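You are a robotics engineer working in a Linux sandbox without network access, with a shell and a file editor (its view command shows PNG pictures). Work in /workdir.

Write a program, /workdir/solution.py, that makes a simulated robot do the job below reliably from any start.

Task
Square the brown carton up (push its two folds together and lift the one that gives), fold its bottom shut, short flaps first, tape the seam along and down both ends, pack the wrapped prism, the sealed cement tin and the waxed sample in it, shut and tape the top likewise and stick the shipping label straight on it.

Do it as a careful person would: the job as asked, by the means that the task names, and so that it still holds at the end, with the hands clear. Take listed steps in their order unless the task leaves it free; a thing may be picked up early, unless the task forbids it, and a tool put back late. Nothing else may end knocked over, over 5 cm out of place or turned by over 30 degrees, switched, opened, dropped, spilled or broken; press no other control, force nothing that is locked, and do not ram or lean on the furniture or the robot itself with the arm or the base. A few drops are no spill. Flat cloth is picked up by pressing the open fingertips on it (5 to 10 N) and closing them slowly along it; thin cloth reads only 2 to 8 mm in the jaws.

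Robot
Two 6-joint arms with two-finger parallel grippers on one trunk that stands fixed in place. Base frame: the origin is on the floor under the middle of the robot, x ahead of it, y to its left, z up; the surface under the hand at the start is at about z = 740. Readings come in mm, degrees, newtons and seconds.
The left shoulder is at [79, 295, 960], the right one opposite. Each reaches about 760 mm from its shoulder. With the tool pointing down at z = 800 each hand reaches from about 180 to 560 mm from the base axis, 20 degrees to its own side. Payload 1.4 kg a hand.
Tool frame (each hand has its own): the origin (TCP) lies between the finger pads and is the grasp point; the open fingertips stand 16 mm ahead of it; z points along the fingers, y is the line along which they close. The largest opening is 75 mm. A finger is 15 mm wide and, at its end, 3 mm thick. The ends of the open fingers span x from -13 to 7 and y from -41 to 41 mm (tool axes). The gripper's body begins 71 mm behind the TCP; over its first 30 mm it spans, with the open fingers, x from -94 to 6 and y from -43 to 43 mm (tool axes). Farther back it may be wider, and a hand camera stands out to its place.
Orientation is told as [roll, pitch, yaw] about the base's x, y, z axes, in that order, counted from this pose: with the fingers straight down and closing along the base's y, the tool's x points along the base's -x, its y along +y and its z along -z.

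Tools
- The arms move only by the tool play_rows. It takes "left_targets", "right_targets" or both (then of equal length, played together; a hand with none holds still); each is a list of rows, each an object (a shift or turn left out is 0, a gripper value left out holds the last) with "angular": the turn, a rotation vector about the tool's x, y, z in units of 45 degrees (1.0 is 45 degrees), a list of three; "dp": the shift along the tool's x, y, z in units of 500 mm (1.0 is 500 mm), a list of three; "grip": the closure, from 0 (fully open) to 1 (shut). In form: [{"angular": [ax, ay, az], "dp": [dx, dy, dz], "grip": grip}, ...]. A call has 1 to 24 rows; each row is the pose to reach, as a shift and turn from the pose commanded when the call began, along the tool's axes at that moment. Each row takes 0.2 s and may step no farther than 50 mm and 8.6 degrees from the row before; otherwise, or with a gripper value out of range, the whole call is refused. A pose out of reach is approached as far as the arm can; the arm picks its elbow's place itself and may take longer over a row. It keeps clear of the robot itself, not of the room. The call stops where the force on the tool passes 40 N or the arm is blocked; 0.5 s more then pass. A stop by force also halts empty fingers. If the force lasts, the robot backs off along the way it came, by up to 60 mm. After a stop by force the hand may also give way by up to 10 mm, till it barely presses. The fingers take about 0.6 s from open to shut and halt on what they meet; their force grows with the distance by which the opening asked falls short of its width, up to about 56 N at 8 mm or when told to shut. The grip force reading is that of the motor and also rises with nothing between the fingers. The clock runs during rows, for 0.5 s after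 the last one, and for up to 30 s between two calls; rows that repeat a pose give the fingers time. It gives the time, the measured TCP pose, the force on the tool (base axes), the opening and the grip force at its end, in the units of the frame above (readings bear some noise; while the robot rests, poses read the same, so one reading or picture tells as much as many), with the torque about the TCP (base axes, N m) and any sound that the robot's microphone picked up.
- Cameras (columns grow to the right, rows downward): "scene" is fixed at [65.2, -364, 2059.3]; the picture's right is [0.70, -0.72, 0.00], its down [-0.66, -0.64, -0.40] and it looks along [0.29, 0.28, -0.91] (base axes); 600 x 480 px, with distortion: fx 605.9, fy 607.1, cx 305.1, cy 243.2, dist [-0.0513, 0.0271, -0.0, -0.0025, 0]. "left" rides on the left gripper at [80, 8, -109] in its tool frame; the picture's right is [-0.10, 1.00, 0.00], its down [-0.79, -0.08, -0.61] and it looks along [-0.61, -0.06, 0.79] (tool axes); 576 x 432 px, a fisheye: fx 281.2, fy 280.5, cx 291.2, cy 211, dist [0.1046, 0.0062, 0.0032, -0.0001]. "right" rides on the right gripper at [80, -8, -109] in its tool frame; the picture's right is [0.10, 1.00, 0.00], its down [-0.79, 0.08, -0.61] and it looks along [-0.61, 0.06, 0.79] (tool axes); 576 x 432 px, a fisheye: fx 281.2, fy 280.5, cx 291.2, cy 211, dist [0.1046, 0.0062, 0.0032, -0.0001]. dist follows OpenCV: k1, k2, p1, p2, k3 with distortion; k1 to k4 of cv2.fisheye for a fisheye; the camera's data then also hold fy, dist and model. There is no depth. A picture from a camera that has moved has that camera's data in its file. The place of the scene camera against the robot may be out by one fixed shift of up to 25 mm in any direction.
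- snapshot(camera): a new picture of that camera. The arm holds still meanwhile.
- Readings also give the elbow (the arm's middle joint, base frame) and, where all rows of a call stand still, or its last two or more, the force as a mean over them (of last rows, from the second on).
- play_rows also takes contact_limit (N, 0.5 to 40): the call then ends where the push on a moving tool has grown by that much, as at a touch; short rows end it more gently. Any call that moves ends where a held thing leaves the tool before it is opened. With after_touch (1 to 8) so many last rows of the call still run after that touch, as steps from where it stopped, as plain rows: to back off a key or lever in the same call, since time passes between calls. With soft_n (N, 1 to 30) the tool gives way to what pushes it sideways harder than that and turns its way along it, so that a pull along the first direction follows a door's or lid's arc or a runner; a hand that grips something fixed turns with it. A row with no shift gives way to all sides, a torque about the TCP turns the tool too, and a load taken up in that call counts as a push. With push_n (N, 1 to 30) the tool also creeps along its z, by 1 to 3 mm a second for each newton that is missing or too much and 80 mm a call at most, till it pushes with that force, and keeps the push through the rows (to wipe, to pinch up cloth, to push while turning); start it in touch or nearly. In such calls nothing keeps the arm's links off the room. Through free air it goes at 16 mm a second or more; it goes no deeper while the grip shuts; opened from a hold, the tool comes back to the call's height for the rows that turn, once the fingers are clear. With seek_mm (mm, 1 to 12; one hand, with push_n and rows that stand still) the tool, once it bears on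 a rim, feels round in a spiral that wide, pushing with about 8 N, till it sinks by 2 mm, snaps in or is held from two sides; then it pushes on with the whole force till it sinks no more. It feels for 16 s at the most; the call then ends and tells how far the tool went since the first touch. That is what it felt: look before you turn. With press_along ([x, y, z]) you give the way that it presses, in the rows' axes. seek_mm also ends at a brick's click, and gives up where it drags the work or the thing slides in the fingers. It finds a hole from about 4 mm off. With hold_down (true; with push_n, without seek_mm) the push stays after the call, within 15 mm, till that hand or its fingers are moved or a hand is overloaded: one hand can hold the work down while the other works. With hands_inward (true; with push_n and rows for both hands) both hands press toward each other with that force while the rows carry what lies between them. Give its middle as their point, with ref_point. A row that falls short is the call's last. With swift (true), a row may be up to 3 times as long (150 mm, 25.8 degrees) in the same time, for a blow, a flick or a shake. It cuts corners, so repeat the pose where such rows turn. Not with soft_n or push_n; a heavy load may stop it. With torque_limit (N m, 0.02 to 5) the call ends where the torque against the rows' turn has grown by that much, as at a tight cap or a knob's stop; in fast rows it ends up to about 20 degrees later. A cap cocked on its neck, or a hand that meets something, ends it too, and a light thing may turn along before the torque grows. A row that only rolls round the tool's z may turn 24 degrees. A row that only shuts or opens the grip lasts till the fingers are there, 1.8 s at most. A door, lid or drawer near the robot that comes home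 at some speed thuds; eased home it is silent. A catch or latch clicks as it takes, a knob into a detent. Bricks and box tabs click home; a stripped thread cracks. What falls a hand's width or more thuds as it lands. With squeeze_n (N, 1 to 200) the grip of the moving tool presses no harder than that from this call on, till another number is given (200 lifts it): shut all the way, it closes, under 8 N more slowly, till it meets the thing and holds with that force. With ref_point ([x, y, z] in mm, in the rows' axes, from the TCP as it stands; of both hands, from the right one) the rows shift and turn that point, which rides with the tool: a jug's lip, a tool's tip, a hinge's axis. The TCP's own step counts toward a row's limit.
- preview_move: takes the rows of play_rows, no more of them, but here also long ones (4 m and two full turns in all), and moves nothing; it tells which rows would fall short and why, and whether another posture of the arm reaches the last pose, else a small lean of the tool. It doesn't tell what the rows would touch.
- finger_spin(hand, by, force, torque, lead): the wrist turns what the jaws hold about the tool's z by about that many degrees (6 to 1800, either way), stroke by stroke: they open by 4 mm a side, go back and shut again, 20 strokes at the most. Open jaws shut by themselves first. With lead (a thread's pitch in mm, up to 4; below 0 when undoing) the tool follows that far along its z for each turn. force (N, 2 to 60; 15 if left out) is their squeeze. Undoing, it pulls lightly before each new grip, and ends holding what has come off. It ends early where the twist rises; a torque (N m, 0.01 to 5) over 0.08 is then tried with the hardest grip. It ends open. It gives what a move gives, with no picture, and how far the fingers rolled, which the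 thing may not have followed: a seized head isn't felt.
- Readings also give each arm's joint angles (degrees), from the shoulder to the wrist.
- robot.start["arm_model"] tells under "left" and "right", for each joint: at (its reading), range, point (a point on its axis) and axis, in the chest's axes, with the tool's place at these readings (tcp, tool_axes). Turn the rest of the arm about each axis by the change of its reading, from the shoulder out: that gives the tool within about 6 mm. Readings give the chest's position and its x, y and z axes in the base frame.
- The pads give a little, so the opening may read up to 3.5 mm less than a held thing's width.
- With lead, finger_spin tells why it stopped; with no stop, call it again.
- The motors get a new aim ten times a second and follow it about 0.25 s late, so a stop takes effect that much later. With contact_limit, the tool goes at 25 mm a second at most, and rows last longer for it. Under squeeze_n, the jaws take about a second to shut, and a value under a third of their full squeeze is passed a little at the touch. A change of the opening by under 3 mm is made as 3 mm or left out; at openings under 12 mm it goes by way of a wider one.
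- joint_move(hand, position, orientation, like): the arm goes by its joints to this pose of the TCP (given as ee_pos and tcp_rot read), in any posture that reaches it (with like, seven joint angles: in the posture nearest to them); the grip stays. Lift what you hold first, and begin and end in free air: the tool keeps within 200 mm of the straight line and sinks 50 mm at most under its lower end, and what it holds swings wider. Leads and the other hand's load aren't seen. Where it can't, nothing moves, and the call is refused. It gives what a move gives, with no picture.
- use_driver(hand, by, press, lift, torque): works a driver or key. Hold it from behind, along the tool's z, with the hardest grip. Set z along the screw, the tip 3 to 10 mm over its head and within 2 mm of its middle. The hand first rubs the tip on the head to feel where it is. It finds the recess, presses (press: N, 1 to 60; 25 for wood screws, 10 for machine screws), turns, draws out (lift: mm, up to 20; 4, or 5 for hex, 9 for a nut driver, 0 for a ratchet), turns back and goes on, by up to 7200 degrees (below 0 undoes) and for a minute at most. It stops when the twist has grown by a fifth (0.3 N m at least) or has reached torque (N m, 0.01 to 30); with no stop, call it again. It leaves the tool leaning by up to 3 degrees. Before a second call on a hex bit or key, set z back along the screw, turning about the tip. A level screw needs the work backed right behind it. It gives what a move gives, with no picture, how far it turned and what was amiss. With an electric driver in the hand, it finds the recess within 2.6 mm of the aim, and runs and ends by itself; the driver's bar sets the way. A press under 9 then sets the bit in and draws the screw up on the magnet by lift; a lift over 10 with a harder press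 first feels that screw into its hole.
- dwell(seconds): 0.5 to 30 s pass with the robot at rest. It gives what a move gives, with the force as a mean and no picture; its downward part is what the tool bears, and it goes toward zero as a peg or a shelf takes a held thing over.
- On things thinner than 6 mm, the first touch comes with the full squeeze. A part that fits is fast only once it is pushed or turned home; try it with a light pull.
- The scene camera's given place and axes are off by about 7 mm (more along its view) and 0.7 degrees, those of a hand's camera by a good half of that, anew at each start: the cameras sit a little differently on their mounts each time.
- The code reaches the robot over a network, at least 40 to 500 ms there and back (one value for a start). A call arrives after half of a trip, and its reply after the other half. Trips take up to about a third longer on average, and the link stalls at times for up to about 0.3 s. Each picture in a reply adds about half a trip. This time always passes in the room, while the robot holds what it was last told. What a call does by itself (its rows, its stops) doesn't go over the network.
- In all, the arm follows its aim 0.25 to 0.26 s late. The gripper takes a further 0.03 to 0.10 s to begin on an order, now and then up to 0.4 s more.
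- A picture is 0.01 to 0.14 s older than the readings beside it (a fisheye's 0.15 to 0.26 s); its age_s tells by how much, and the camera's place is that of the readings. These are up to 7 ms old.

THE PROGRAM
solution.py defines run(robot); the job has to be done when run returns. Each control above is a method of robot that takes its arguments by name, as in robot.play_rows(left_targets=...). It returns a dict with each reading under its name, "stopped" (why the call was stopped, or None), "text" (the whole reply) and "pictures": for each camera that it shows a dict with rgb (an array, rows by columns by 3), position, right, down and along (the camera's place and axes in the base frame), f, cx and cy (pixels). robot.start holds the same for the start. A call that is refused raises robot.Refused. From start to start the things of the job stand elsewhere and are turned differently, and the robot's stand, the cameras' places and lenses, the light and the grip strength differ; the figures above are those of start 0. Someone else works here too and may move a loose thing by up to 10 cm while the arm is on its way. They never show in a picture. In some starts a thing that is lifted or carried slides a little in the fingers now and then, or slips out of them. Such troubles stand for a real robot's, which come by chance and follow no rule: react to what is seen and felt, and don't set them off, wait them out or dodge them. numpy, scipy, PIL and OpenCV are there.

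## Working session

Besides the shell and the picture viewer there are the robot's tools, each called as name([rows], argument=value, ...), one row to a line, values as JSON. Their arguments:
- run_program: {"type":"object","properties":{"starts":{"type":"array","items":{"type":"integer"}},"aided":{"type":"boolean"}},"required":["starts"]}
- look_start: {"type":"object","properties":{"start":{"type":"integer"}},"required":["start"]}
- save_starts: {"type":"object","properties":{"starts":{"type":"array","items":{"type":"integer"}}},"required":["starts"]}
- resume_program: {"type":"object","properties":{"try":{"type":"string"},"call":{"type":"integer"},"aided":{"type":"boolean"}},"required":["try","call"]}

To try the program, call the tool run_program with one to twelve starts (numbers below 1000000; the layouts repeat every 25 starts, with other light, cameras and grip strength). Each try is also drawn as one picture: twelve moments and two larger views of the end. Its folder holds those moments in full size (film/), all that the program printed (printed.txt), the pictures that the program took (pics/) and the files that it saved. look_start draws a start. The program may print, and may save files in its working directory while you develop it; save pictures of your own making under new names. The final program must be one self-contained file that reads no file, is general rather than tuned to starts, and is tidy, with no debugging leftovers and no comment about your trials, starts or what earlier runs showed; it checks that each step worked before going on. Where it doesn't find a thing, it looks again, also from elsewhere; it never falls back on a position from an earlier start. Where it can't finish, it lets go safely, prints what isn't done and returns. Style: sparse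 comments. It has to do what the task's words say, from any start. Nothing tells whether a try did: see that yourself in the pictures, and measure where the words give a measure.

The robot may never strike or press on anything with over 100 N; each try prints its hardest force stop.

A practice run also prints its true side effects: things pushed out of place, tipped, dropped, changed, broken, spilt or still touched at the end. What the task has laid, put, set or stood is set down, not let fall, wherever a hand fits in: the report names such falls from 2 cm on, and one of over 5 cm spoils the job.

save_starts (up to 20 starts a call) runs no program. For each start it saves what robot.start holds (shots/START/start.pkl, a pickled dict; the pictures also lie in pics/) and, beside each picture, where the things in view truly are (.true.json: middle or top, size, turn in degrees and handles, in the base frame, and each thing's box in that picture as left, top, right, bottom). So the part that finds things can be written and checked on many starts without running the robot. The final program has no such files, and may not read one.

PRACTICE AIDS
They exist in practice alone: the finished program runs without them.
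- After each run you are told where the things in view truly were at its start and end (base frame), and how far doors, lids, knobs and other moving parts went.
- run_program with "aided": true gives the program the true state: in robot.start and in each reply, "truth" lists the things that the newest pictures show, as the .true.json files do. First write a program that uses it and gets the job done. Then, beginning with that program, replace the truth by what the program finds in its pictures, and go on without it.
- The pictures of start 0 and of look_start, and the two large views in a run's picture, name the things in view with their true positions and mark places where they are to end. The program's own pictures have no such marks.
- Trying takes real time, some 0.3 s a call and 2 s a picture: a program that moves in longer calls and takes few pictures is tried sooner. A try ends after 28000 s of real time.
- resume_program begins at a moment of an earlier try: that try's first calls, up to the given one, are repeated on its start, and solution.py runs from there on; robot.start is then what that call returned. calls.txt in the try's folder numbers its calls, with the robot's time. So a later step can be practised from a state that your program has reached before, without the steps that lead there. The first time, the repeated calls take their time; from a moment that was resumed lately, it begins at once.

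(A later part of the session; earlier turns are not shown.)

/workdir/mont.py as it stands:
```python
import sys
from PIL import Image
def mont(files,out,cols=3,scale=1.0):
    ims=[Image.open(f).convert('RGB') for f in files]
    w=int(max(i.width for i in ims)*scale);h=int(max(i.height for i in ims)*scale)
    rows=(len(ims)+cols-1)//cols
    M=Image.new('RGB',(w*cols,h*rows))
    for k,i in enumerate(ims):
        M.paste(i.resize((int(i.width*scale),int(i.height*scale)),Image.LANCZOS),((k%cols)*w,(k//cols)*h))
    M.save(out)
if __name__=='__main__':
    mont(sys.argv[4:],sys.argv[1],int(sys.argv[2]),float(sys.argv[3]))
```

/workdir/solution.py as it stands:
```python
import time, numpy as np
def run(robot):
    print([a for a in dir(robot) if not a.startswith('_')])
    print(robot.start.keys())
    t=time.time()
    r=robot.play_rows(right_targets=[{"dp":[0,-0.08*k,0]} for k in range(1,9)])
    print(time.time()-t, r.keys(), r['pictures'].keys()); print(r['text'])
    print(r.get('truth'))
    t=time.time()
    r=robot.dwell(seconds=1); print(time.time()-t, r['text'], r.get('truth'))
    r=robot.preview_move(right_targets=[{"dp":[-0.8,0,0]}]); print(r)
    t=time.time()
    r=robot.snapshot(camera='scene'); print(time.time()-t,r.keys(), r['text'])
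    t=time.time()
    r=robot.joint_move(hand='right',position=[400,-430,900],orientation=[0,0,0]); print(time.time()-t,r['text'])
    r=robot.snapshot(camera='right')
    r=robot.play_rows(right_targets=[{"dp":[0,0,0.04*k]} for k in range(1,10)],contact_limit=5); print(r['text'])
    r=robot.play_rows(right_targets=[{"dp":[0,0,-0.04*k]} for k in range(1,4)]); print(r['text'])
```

```bash
cd /workdir; mkdir -p src exp; cat > src/10_geom.py <<'E'
import math

import cv2
import numpy as np
from scipy.optimize import least_squares
from scipy.spatial.transform import Rotation

HANDS = ("left", "right")
SIDE = {"left": -1.0, "right": 1.0}
TABLE = 740.0
UP = np.array([0.0, 0.0, 1.0])
DOWN_AXES = np.diag([-1.0, 1.0, -1.0])
LEVEL_AXES = np.array([[0.0, 0, 1], [0, 1, 0], [-1, 0, 0]])
JOINT_LOW = np.array([-148.0, -88, 15, -88, 2, -118])
JOINT_HIGH = np.array([173.0, 118, 175, 88, 178, 118])
UPPER_ARM, FOREARM, FORE_BEND = 264.0, math.hypot(245, 60), math.degrees(math.atan2(60, 245))
WRIST_LINK = 74.0
TCP_FROM_WRIST = np.array([44.0, 0.0, 166.3])


def vec(*a):
    return np.array(a, float)


def unit(v):
    v = np.asarray(v, float)
    return v / np.linalg.norm(v)


def norm(v):
    return float(np.linalg.norm(v))


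def sind(a):
    return math.sin(math.radians(a))


def cosd(a):
    return math.cos(math.radians(a))


def atan2d(y, x):
    return math.degrees(math.atan2(y, x))


def wrap(a, period=360.0):
    return (a + period / 2) % period - period / 2


def rx(a):
    c, s = cosd(a), sind(a)
    return np.array([[1, 0, 0], [0, c, -s], [0, s, c]])


def ry(a):
    c, s = cosd(a), sind(a)
    return np.array([[c, 0, s], [0, 1, 0], [-s, 0, c]])


def rz(a):
    c, s = cosd(a), sind(a)
    return np.array([[c, -s, 0], [s, c, 0], [0, 0, 1]])


def rotvec(r):
    return cv2.Rodrigues(np.radians(np.asarray(r, float)))[0]


def rotlog(R):
    return Rotation.from_matrix(R).as_rotvec(degrees=True)


def pose(p=(0, 0, 0), R=None):
    T = np.eye(4)
    T[:3, 3] = p
    if R is not None:
        T[:3, :3] = R
    return T


def inv(T):
    return pose(-T[:3, :3].T @ T[:3, 3], T[:3, :3].T)


def apply(T, pts):
    return np.asarray(pts, float) @ T[:3, :3].T + T[:3, 3]


def shifted(T, d):
    return pose(T[:3, 3] + d, T[:3, :3])


def turned(T, R, about):
    about = np.asarray(about, float)
    return pose(about + R @ (T[:3, 3] - about), R @ T[:3, :3])


def axes(z, x=None, y=None):
    """Rotation whose z is given and whose x (or y) lies nearest to the given one."""
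    z = unit(z)
    if x is None:
        x = np.cross(y, z)
    x = unit(np.asarray(x, float) - z * np.dot(x, z))
    return np.column_stack([x, np.cross(z, x), z])


def place(point, R, at=(0, 0, 0)):
    """Pose with axes R that brings its own point `at` to `point`."""
    return pose(np.asarray(point, float) - R @ np.asarray(at, float), R)


def blend(A, B, t):
    R = A[:3, :3] @ rotvec(t * rotlog(A[:3, :3].T @ B[:3, :3]))
    return pose(A[:3, 3] + t * (B[:3, 3] - A[:3, 3]), R)


def gap(A, B):
    return norm(A[:3, 3] - B[:3, 3]), norm(rotlog(A[:3, :3].T @ B[:3, :3]))


def arm_base(hand):
    return vec(60, -300 * SIDE[hand], 960)


def arm_chain(hand, q):
    """Shoulder, elbow, wrist pitch point, wrist centre and the TCP's pose."""
    s = SIDE[hand]
    Y = rz(s * q[0])
    shoulder = arm_base(hand) + Y @ vec(20, 0, 0)
    elbow = shoulder + Y @ ry(q[1]) @ vec(0, 0, UPPER_ARM)
    pitch = elbow + Y @ ry(q[1] + q[2] - 90) @ vec(245, 0, 60)
    P = Y @ ry(q[1] + q[2] + q[3] - 90)
    wrist = pitch + P[:, 0] * WRIST_LINK
    R = P @ rz(-s * (q[4] - 90)) @ rx(s * q[5]) @ LEVEL_AXES
    return shoulder, elbow, pitch, wrist, pose(wrist + R @ TCP_FROM_WRIST, R)


def fk(hand, q):
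    return arm_chain(hand, q)[4]


def ik(hand, T):
    """Joint angles for a pose, and the degrees to spare at the nearest limit (below 0: out of reach)."""
    s = SIDE[hand]
    R = T[:3, :3]
    w = T[:3, 3] - R @ TCP_FROM_WRIST - arm_base(hand)
    yaw = atan2d(w[1], w[0])
    M = rz(-yaw) @ R @ LEVEL_AXES.T
    swing = math.degrees(math.asin(max(-1.0, min(1.0, M[1, 0]))))
    pitch = wrap(atan2d(-M[2, 0], M[0, 0]) - 45) + 45
    roll = atan2d(-M[1, 2], M[1, 1])
    r = math.hypot(w[0], w[1]) - 20 - WRIST_LINK * cosd(pitch)
    z = w[2] + WRIST_LINK * sind(pitch)
    d = math.hypot(r, z)
    c = (d * d - UPPER_ARM ** 2 - FOREARM ** 2) / (2 * UPPER_ARM * FOREARM)
    bend = math.degrees(math.acos(max(-1.0, min(1.0, c))))
    lean = atan2d(r, z) - atan2d(FOREARM * sind(bend), UPPER_ARM + FOREARM * cosd(bend))
    elbow = bend + FORE_BEND
    q = vec(s * yaw, lean, elbow, pitch + 90 - lean - elbow, 90 - s * swing, s * roll)
    spare = min((q - JOINT_LOW).min(), (JOINT_HIGH - q).min())
    if c > 1:
        spare = min(spare, UPPER_ARM + FOREARM - d - 1)
    return q, spare


def read_pose(reply, hand):
    r = reply[hand + "_tcp_rot"]
    return pose(reply[hand + "_ee_pos"], rz(r[2]) @ ry(r[1]) @ rx(r[0]) @ DOWN_AXES)


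def read_joints(reply, hand):
    return np.delete(np.array(reply[hand + "_joint angles"], float), 2)


def told_angles(R):
    return Rotation.from_matrix(R @ DOWN_AXES).as_euler("xyz", degrees=True)
E
cat > exp/lib0.py <<'E'
import pickle, json
LOG=open('log.txt','w')
np.set_printoptions(precision=1,suppress=True,linewidth=200)
def log(*a):
    print(*a,file=LOG); LOG.flush()

def between(A,B,mm=30,deg=6):
    d,a=gap(A,B); n=max(1,int(math.ceil(max(d/mm,a/deg))))
    return [blend(A,B,(k+1)/n) for k in range(n)]

class Rig0:
    def __init__(s,robot):
        s.r=robot; s.last=robot.start; s.n=0; s.truth={}
        s.cmd={h:read_pose(robot.start,h) for h in HANDS}
        s.rec=[]
        s.take(robot.start)
    def take(s,r):
        if 'left_ee_pos' in r:
            s.last=r; s.meas={h:read_pose(r,h) for h in HANDS}; s.q={h:read_joints(r,h) for h in HANDS}
        s.now={t['name']:t for t in r.get('truth',[]) or []}
        s.truth.update(s.now)
    def state(s,hs):
        r=s.last
        return ' | '.join(f"{h[0]} p{np.array(r[h+'_ee_pos'])} e{s.meas[h][:3,3]-s.cmd[h][:3,3]} F{np.array(r[h+'_force'])} o{r[h+'_opening']} g{r[h+'_finger_force']}" for h in hs)
    def call(s,name,**kw):
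        r=getattr(s.r,name)(**kw); s.n+=1; s.take(r); return r
    def jm(s,h,T):
        q,sp=ik(h,T)
        if sp<0: log('jm spare',h,sp,q)
        r=s.call('joint_move',hand=h,position=[float(x) for x in T[:3,3]],orientation=[float(x) for x in told_angles(T[:3,:3])],like=[float(x) for x in np.insert(q,2,0)])
        s.cmd[h]=T.copy(); log(s.n,'jm',s.state([h]),r['stopped'] or '')
        s.rec.append((s.n,h,ik(h,T)[0],s.q[h]))
        return r
    def play(s,left=None,right=None,grip=None,**kw):
        P={h:list(p) for h,p in (('left',left),('right',right)) if p is not None}
        n=max(len(p) for p in P.values())
        for h in P:
            P[h]+= [P[h][-1]]*(n-len(P[h]))
            sp=[ik(h,T)[1] for T in P[h]]
            if min(sp)<0: log('!! spare',h,min(sp),ik(h,P[h][int(np.argmin(sp))])[0])
        for a in range(0,n,24):
            args={}
            for h in P:
                rows=[]
                for T in P[h][a:a+24]:
                    D=inv(s.cmd[h])@T
                    row={'dp':[float(x) for x in D[:3,3]/500],'angular':[float(x) for x in rotlog(D[:3,:3])/45]}
                    if grip and h in grip: row['grip']=float(grip[h])
                    rows.append(row)
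                args[h+'_targets']=rows
            r=s.call('play_rows',**args,**kw)
            for h in P:
                seg=P[h][a:a+24]
                if r['stopped']:
                    pts=[s.cmd[h]]+seg; best=None
                    for A,B in zip(pts,pts[1:]):
                        for t in np.linspace(0,1,21):
                            X=blend(A,B,t); d,an=gap(X,s.meas[h]); c=d+0.3*an
                            if best is None or c<best[0]: best=(c,X)
                    s.cmd[h]=best[1]
                else: s.cmd[h]=seg[-1].copy()
                s.rec.append((s.n,h,ik(h,s.cmd[h])[0],s.q[h]))
            extra=[l for l in r['text'].split('\n') if not l.startswith(('left_','right_','clock','chest','left joints','right joints'))]
            log(s.n,f"t{r['clock']}",s.state(P),extra or '')
            if r['stopped']: break
        return r
    def line(s,h,*Ts,mm=30,deg=6):
        out=[];A=s.cmd[h]
        for B in Ts: out+=between(A,B,mm,deg);A=B
        return out
    def go(s,h,*Ts,mm=30,deg=6,grip=None,**kw):
        return s.play(**{h:s.line(h,*Ts,mm=mm,deg=deg)},grip=None if grip is None else {h:grip},**kw)
    def fine(s,h,T,n=2,tol=1.5):
        for i in range(n):
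            if gap(s.meas[h],T)[0]<tol: break
            dq=ik(h,T)[0]-s.q[h]
            s.go(h,fk(h,ik(h,s.cmd[h])[0]+dq))
    def grip(s,h,g,**kw):
        return s.play(**{h:[s.cmd[h]]*4},grip={h:g},**kw)
    def snap(s,c):
        r=s.call('snapshot',camera=c); log(s.n,'snap',c)
        return r['pictures'][c]
    def angles(s):
        return ' '.join(f"{k[13:].replace(' flap','').replace('bottom','B').replace('top','T').replace(' ','')}={t['now']:.0f}" for k,t in sorted(s.now.items()) if 'now' in t)+' '+str({k:v for k,v in s.now.get('brown carton',{}).items() if k in('centre','yaw','tilt')})
def look_pose(h,cam,target,up=(0,0,1)):
    """tool pose with the camera at cam, looking at target"""
    a=unit(np.array(target,float)-cam); best=None
    At=unit([-0.61,0.06*SIDE[h],0.79]); Ct=vec(80,-8*SIDE[h],-109)
    for ang in range(0,360,10):
        x0=unit(np.cross(a,[0.01,1,0.02]))
        R=rotvec(a*ang)@axes(a,x=x0)@axes(At,x=[1,0,0]).T
        T=place(cam,R,Ct); sp=ik(h,T)[1]
        low=min(apply(T,[[0,0,16],[-94,43,-71],[-94,-43,-71],[100,0,-109]])[:,2])
        sc=min(sp,25)+min(0,low-830)*0.5-0.01*abs(ik(h,T)[0][5])
        if best is None or sc>best[0]: best=(sc,T)
    return best[1]
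E
cat > mk.sh <<'E'
#!/bin/bash
# mk.sh files... -> solution.py
cat "$@" > /workdir/solution.py && python3 -m py_compile /workdir/solution.py
E
chmod +x mk.sh
cat > exp/e1.py <<'E'
def run(robot):
    g=Rig0(robot)
    for h in HANDS: log(g.q[h],ik(h,g.meas[h]))
    g.jm('left',pose([380,150,980],DOWN_AXES))
    g.jm('right',look_pose('right',vec(250,-130,1050),[400,150,1020])); g.snap('right')
    g.jm('left',pose([380,150,980],rz(-80)@DOWN_AXES)); g.snap('right')
    g.jm('left',pose([380,150,980],rz(45)@DOWN_AXES)); g.grip('left',1); g.snap('right')
    g.jm('left',pose([300,350,1000],DOWN_AXES)); g.grip('left',0)
    g.jm('left',look_pose('left',vec(350,150,930),[520,150,800])); g.snap('left')
    g.jm('right',look_pose('right',vec(480,-180,1000),[700,-170,860])); g.snap('right')
    for cam in ([500,-450,980],[580,-430,960],[560,-300,930],[480,-560,940],[350,-480,930]):
        try:
            g.jm('right',look_pose('right',vec(*cam),[560,-450,740])); g.snap('right')
        except robot.Refused as e: log(e)
    log(g.truth.get('red tape gun'),g.truth.get('carton leaflet'))
    log(list(g.truth))
    for n,h,c,m in g.rec: log(n,h,c,m-c)
E
./mk.sh src/10_geom.py exp/lib0.py exp/e1.py
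```

```text
(no output)
```

run_program(starts=[0], aided=true)

```text
start 0: the program ran to its end; ended at 25 s after 24 calls; force stops 0; side effects: none; picture: runs/004_start0/film.png
truly, at the start (base frame, mm): brown carton middle [457.0, -84.0, 742.0], turned -80.0 degrees; wrapped prism middle [268.0, 143.0, 760.0], turned -57.0 degrees; brown carton inside top [414.0, -92.0, 818.0], turned -80.0 degrees; sealed cement tin middle [394.0, 126.0, 760.0], turned 29.0 degrees; waxed sample middle [397.0, 215.0, 760.0], turned 58.0 degrees; shipping label middle [517.0, 155.0, 815.0], turned -80.0 degrees; brown carton left bottom flap middle [368.0, -64.0, 748.0], turned to 0.0 degrees (shut 90.0, open 0.0); brown carton front bottom flap middle [370.0, -99.0, 742.0], turned to 0.0 degrees (shut 90.0, open 0.0); brown carton left wall middle [451.0, -49.0, 748.0], turned to 2.0 degrees (shut 90.0, open 0.0); label feeder middle [542.0, 160.0, 777.0], turned -80.0 degrees; brown carton back bottom flap middle [396.0, -247.0, 751.0], turned to 0.0 degrees (shut 90.0, open 0.0); brown carton left top flap middle [535.0, -35.0, 748.0], turned to 0.0 degrees (shut 90.0, open 0.0); brown carton back wall middle [484.0, -232.0, 751.0], turned to 178.0 degrees (shut 90.0, open 0.0); brown carton front top flap middle [545.0, -68.0, 742.0], turned to 0.0 degrees (shut 90.0, open 0.0); brown carton back top flap middle [571.0, -216.0, 751.0], turned to 0.0 degrees (shut 90.0, open 0.0)
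truly, at the end (base frame, mm): brown carton middle [457.0, -84.0, 742.0], turned -80.0 degrees; wrapped prism middle [268.0, 143.0, 760.0], turned -57.0 degrees; brown carton inside top [414.0, -92.0, 818.0], turned -80.0 degrees; sealed cement tin middle [394.0, 126.0, 760.0], turned 29.0 degrees; waxed sample middle [397.0, 215.0, 760.0], turned 58.0 degrees; shipping label middle [517.0, 155.0, 815.0], turned -80.0 degrees; label feeder middle [542.0, 160.0, 777.0], turned -80.0 degrees; red tape gun middle [523.0, -480.0, 769.0], turned 6.0 degrees; brown carton right bottom flap middle [406.0, -281.0, 744.0], turned to -0.0 degrees (shut 90.0, open 0.0); brown carton left wall middle [451.0, -49.0, 748.0], turned to 2.0 degrees (shut 90.0, open 0.0); brown carton left top flap middle [535.0, -35.0, 748.0], turned to 0.0 degrees (shut 90.0, open 0.0); brown carton right wall middle [490.0, -266.0, 744.0], turned to 2.0 degrees (shut 90.0, open 0.0); brown carton back bottom flap middle [396.0, -247.0, 751.0], turned to 0.0 degrees (shut 90.0, open 0.0); brown carton left bottom flap middle [368.0, -64.0, 748.0], turned to 0.0 degrees (shut 90.0, open 0.0); brown carton back wall middle [484.0, -232.0, 751.0], turned to 178.0 degrees (shut 90.0, open 0.0); brown carton front top flap middle [545.0, -68.0, 742.0], turned to 0.0 degrees (shut 90.0, open 0.0)
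truly, parts that move: brown carton left bottom flap turns from 90 (shut) to 0 (open) degrees: 0 at the start, 0 to 0 on the way, 0 at the end; brown carton front bottom flap turns from 90 (shut) to 0 (open) degrees: 0 at the start, 0 to 0 on the way, 0 at the end; brown carton left wall turns from 90 (shut) to 0 (open) degrees: 2 at the start, 2 to 2 on the way, 2 at the end; brown carton back bottom flap turns from 90 (shut) to 0 (open) degrees: 0 at the start, 0 to 0 on the way, 0 at the end; brown carton left top flap turns from 90 (shut) to 0 (open) degrees: 0 at the start, 0 to 0 on the way, 0 at the end; brown carton back wall turns from 90 (shut) to 0 (open) degrees: 178 at the start, 178 to 178 on the way, 178 at the end; brown carton front top flap turns from 90 (shut) to 0 (open) degrees: 0 at the start, 0 to 0 on the way, 0 at the end; brown carton back top flap turns from 90 (shut) to 0 (open) degrees: 0 at the start, 0 to 0 on the way, 0 at the end
```

```bash
cd /workdir/runs/004_start0; cat log.txt | cut -c1-220; python3 ../../mont.py ../../v/a.png 3 1.1 $(ls pics/0*.png | grep -v 000_)
```

```text
[13.1  9.2 90.5 79.4 90.9 12.6] (array([13.1,  9.2, 90.5, 79.4, 90.9, 12.5]), np.float64(8.59987369072661))
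[44.5 16.9 84.9 77.3 90.6 43.4] (array([44.5, 16.9, 84.9, 77.3, 90.6, 43.4]), np.float64(10.656941899871839))
1 jm l p[382.5 153.5 978.8] e[ 2.5  3.5 -1.2] F[-2.5  1.5 -1.7] o75.0 g0.0 
2 jm r p[ 307.2  -17.6 1031.1] e[-5.4 -6.6 -3. ] F[1.9 1.  2.1] o75.0 g0.1 
3 snap right
4 jm l p[380.  151.4 972.4] e[ 0.   1.4 -7.6] F[ 2.7 -2.   0.9] o75.0 g0.0 
5 snap right
6 jm l p[376.7 152.1 973.1] e[-3.3  2.1 -6.9] F[ 3.1 -1.6  1.7] o75.0 g0.0 
7 t7.8 l p[378.8 149.9 973. ] e[-1.2 -0.1 -7. ] F[ 2.8 -1.1  1.4] o0.0 g35.7 
8 snap right
9 jm l p[304.2 348.8 999.6] e[ 4.2 -1.2 -0.4] F[2.1 0.8 1.6] o0.0 g35.4 
10 t11.6 l p[302.8 351.5 998.4] e[ 2.8  1.5 -1.6] F[2.5 0.6 0.7] o75.0 g0.0 
11 jm l p[439.7 147.5 842.4] e[-16.5  -4.9  -3.5] F[-2.3  0.6 -0.7] o75.0 g0.0 
12 snap left
13 jm r p[ 586.  -180.7  908.4] e[ -7.8  -2.7 -18.1] F[-2.3 -1.8 -0.1] o75.0 g0.1 
14 snap right
15 jm r p[ 528.4 -473.7  845.7] e[ -3.6 -20.5  -2.7] F[ 2.3 -1.5 -0.8] o75.0 g0.1 
16 snap right
17 jm r p[ 568.1 -443.5  825.8] e[ 0.   2.  -0.2] F[-5.  -0.9  0.3] o75.0 g0.1 
18 snap right
19 jm r p[ 550.3 -379.7  803.7] e[-10.6   1.7 -18.1] F[ 4.6 -0.2 -0.1] o75.0 g0.0 
20 snap right
21 jm r p[ 516.7 -492.   809.1] e[ -7.8   9.2 -17.3] F[ 2.9 -0.1 -0.6] o75.0 g0.1 
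22 snap right
23 jm r p[ 441.8 -467.6  821.5] e[ -7.7   1.3 -17.2] F[ 1.8 -1.3 -0.6] o75.0 g0.0 
24 snap right
{'name': 'red tape gun', 'centre': [523.0, -480.0, 769.0], 'size': [307.0, 125.0, 58.0], 'yaw': 6.0, 'tilt': 0, 'foot_top_z': [740.0, 798.0], 'handles': [[432.0, -507.0, 769.0]]} {'name': 'carton leaflet', 'centre': [809
['brown carton', 'wrapped prism', 'brown carton inside', 'sealed cement tin', 'waxed sample', 'shipping label', 'brown carton left bottom flap', 'brown carton front bottom flap', 'brown carton left wall', 'label feeder',
1 left [22.4 27.7 70.  82.3 90.  22.4] [-0.1 -1.   1.5 -1.8  0.7 -1.8]
2 right [ 37.6  -2.7 105.3  35.2  63.3   0. ] [ 0.5  0.5 -1.6  4.5  3.   4.3]
4 left [ 30.5  24.4  74.9  80.8  90.  -49.5] [-0.2  1.8 -0.6  0.1  0.7  4.7]
6 left [18.7 22.  78.2 79.8 90.  63.7] [ 0.4  1.8 -0.9  1.   0.7 -4.5]
7 left [18.7 22.  78.2 79.8 90.  63.7] [ 0.5  1.8 -0.9  1.   0.7 -0.6]
9 left [-10.    3.6  96.3  80.1  90.  -10. ] [ 0.2  1.3 -1.2  0.2  0.9  4.7]
10 left [-10.    3.6  96.3  80.1  90.  -10. ] [ 0.2  1.2 -0.8  0.2  0.9  0.8]
11 left [ 33.7  44.2  80.8  50.6 126.3   2.5] [ 0.8 -0.6  1.1  2.1 -3.4 -1.4]
13 right [ 28.4  57.1  51.1  46.7 141.6 -35.8] [-0.4  0.2  1.8  1.8 -3.4 -1.2]
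15 right [ -2.6  54.9  67.2  52.4 126.3 -70.4] [-1.9  1.5 -1.  -1.1  2.5  3.1]
17 right [ -0.1  66.8  53.5  59.4 132.7 -93.4] [-0.1 -1.4  1.7 -2.3 -1.9  3.2]
19 right [-14.5  51.2  67.9  52.5  89.1  92. ] [ 0.5  2.2 -0.5  1.2  1.8 -3.8]
21 right [-16.6  45.2  80.2  39.3  95.7 -88. ] [ 0.4  2.1 -0.9  1.8 -1.1  4.1]
23 right [ -8.6  24.2 132.  -17.4 115.1 -75.5] [-0.5  1.6 -0.8  3.7 -1.8 -1.4]
```

View /workdir/v/a.png

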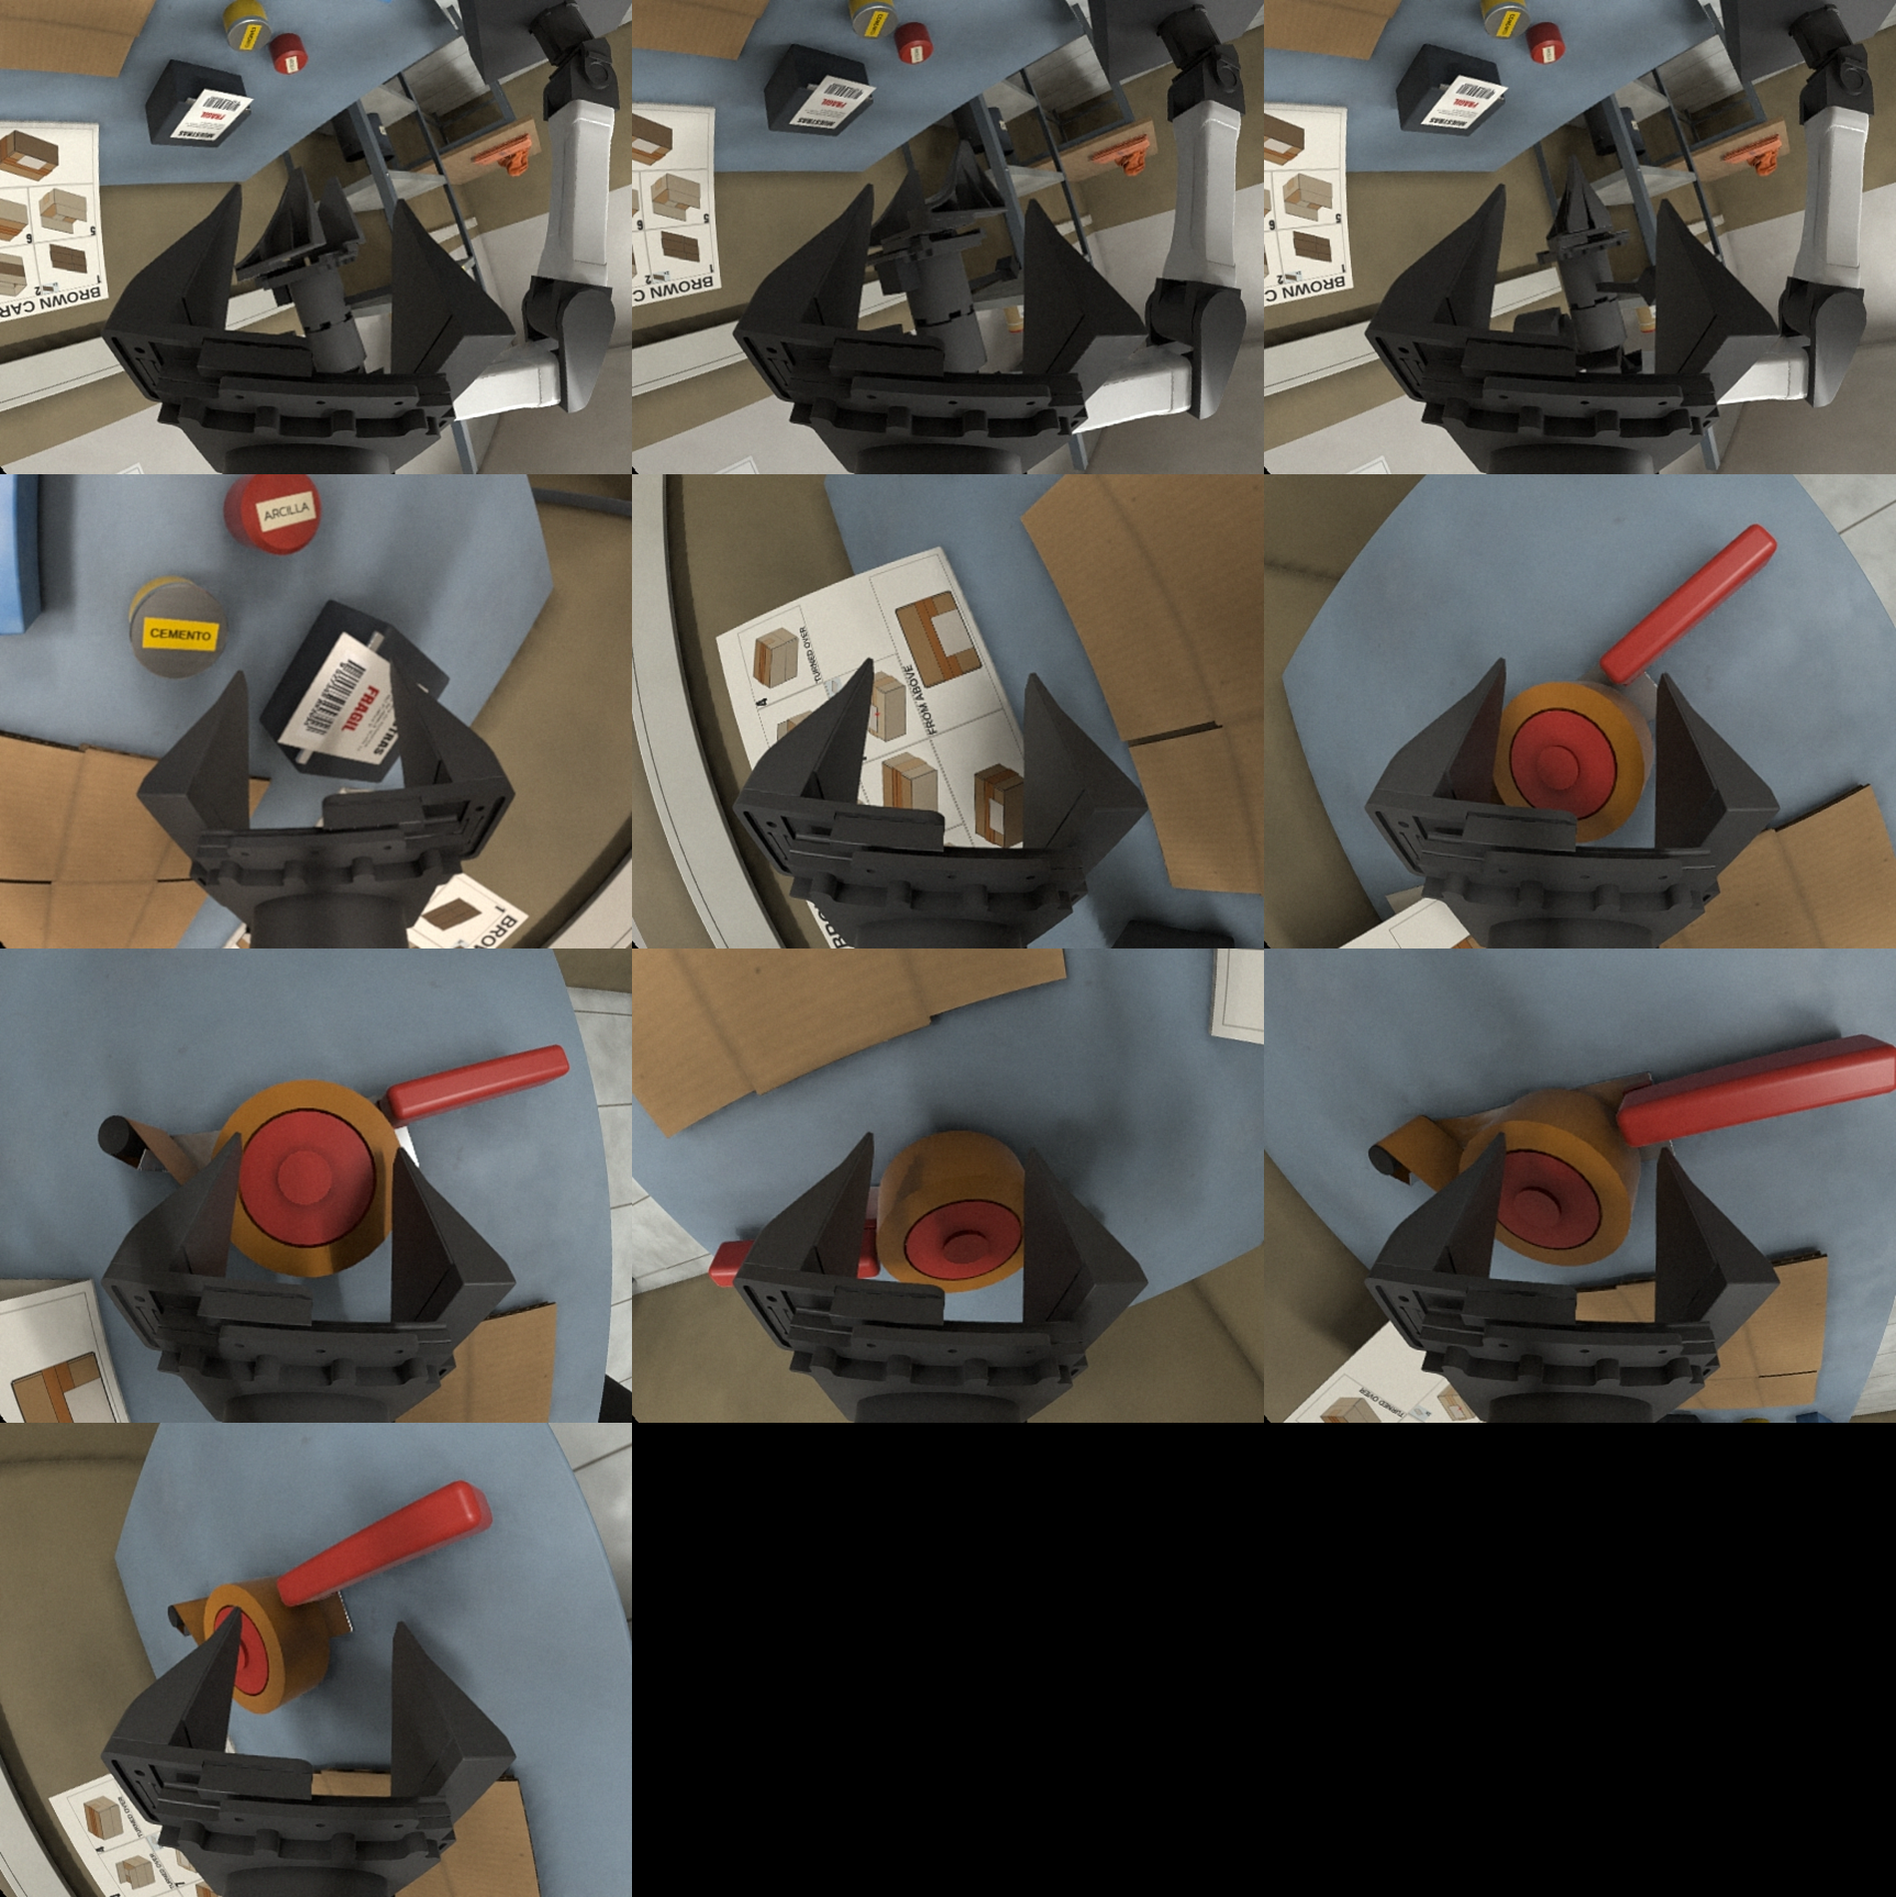

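```bash
cd /workdir; cat > crop.py <<'E'
import sys
from PIL import Image
# crop.py out size cols file:x0,y0,w ...
out=sys.argv[1]; S=int(sys.argv[2]); cols=int(sys.argv[3]); ims=[]
for a in sys.argv[4:]:
    f,b=a.rsplit(':',1); x,y,w=map(int,b.split(','))
    ims.append(Image.open(f).convert('RGB').crop((x,y,x+w,y+w)).resize((S,S),Image.BICUBIC))
M=Image.new('RGB',(S*cols,S*((len(ims)+cols-1)//cols)))
for k,i in enumerate(ims): M.paste(i,((k%cols)*S,(k//cols)*S))
M.save(out)
E
P=runs/004_start0/pics; python3 crop.py v/a.png 500 3 $P/003_right.png:195,140,190 $P/005_right.png:190,120,190 $P/008_right.png:200,130,190 $P/018_right.png:80,120,130 $P/022_right.png:85,120,130 $P/024_right.png:140,110,130; python3 -c "
from PIL import Image
i=Image.open('v/a.png'); i.point(lambda v:255*(v/255)**0.6).save('v/a.png')"; grep -o "'carton leaflet.*" runs/004_start0/log.txt | head -1
```

```text
'carton leaflet', 'centre': [809.0, -128.0, 873.0], 'size': [420.0, 193.0, 265.0], 'yaw': -80.0, 'tilt': 0, 'foot_top_z': [740.0, 1005.0]}Traceback (most recent call last):
  File "/workdir/crop.py", line 7, in <module>
    ims.append(Image.open(f).convert('RGB').crop((x,y,x+w,y+w)).resize((S,S),Image.BICUBIC))
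               ~~~~~~~~~~^^^
    fp = builtins.open(filename, "rb")
FileNotFoundError: [Errno 2] No such file or directory: 'runs/004_start0/pics/008_right.png'
```

View /workdir/v/a.png

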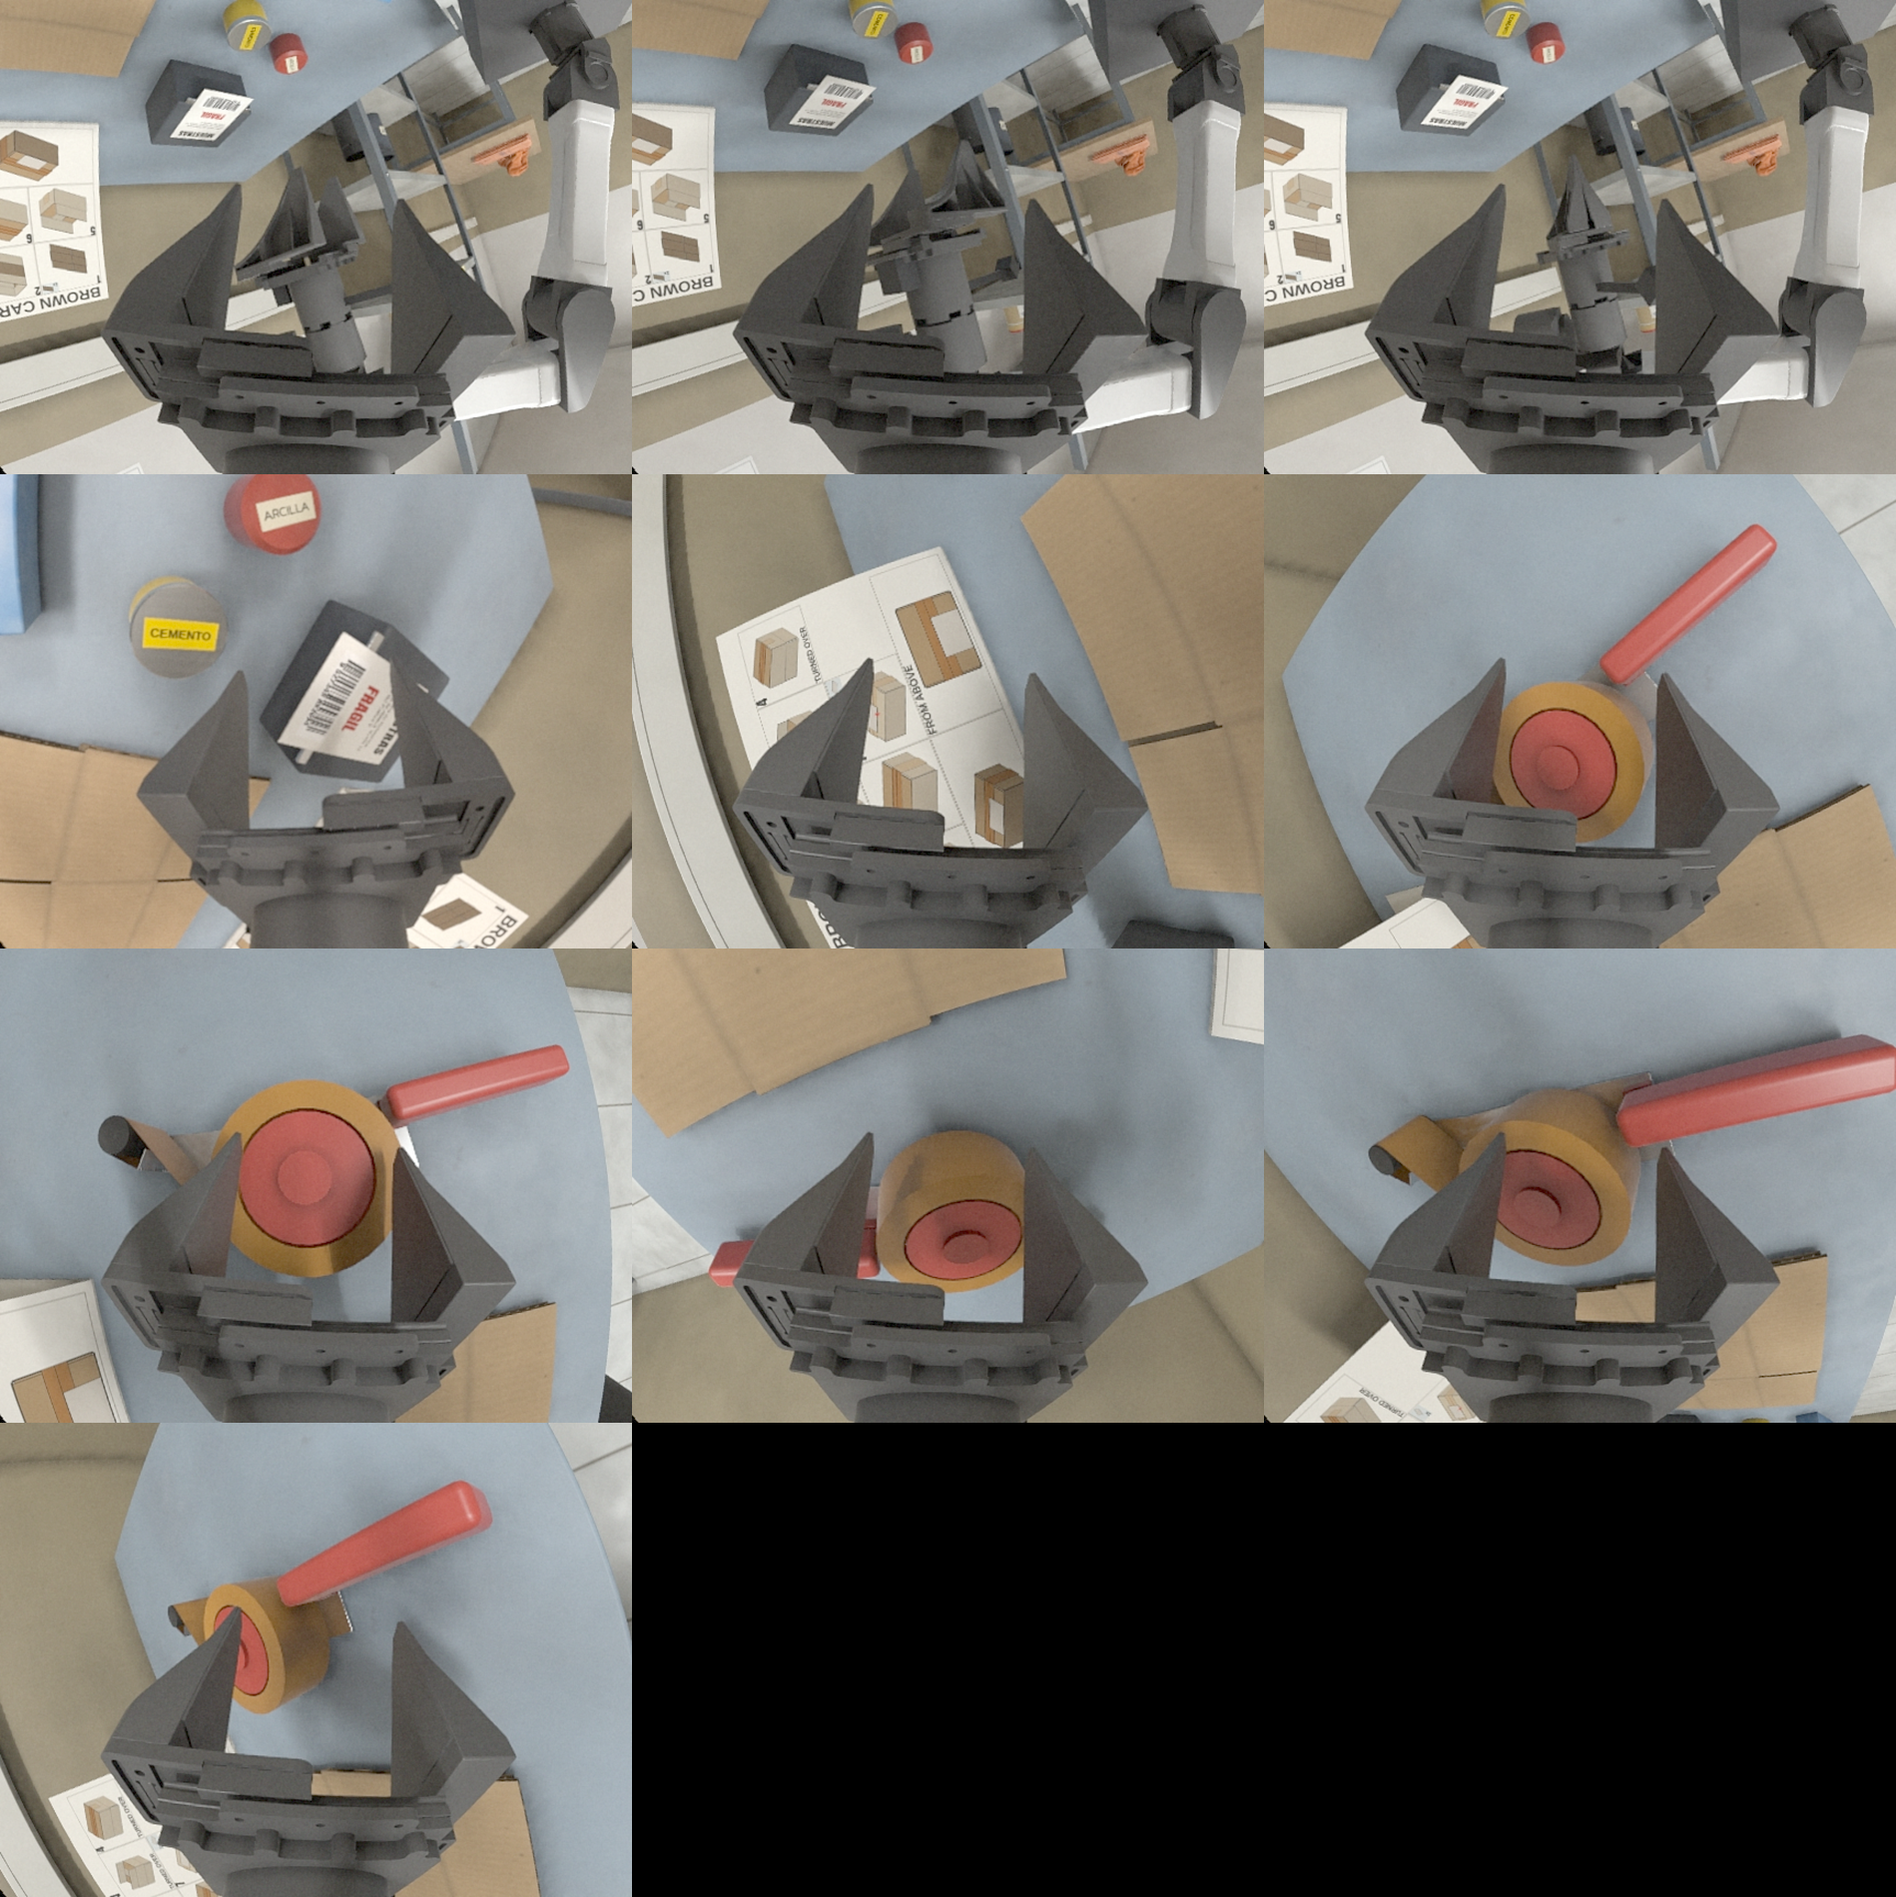

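```bash
cd /workdir; P=runs/004_start0/pics; F=($(ls $P/0*.png | grep -v 000_)); echo ${F[@]##*/}; python3 crop.py v/a.png 450 3 ${F[0]}:195,140,190 ${F[1]}:190,120,190 ${F[2]}:200,130,190 ${F[6]}:80,120,130 ${F[8]}:85,120,130 ${F[9]}:140,110,130; python3 -c "
from PIL import Image
i=Image.open('v/a.png'); i.point(lambda v:255*(v/255)**0.6).save('v/a.png')"
```

```text
003_right.png 005_right.png 009_right.png 014_left.png 016_right.png 019_right.png 021_right.png 023_right.png 026_right.png 028_right.png
```

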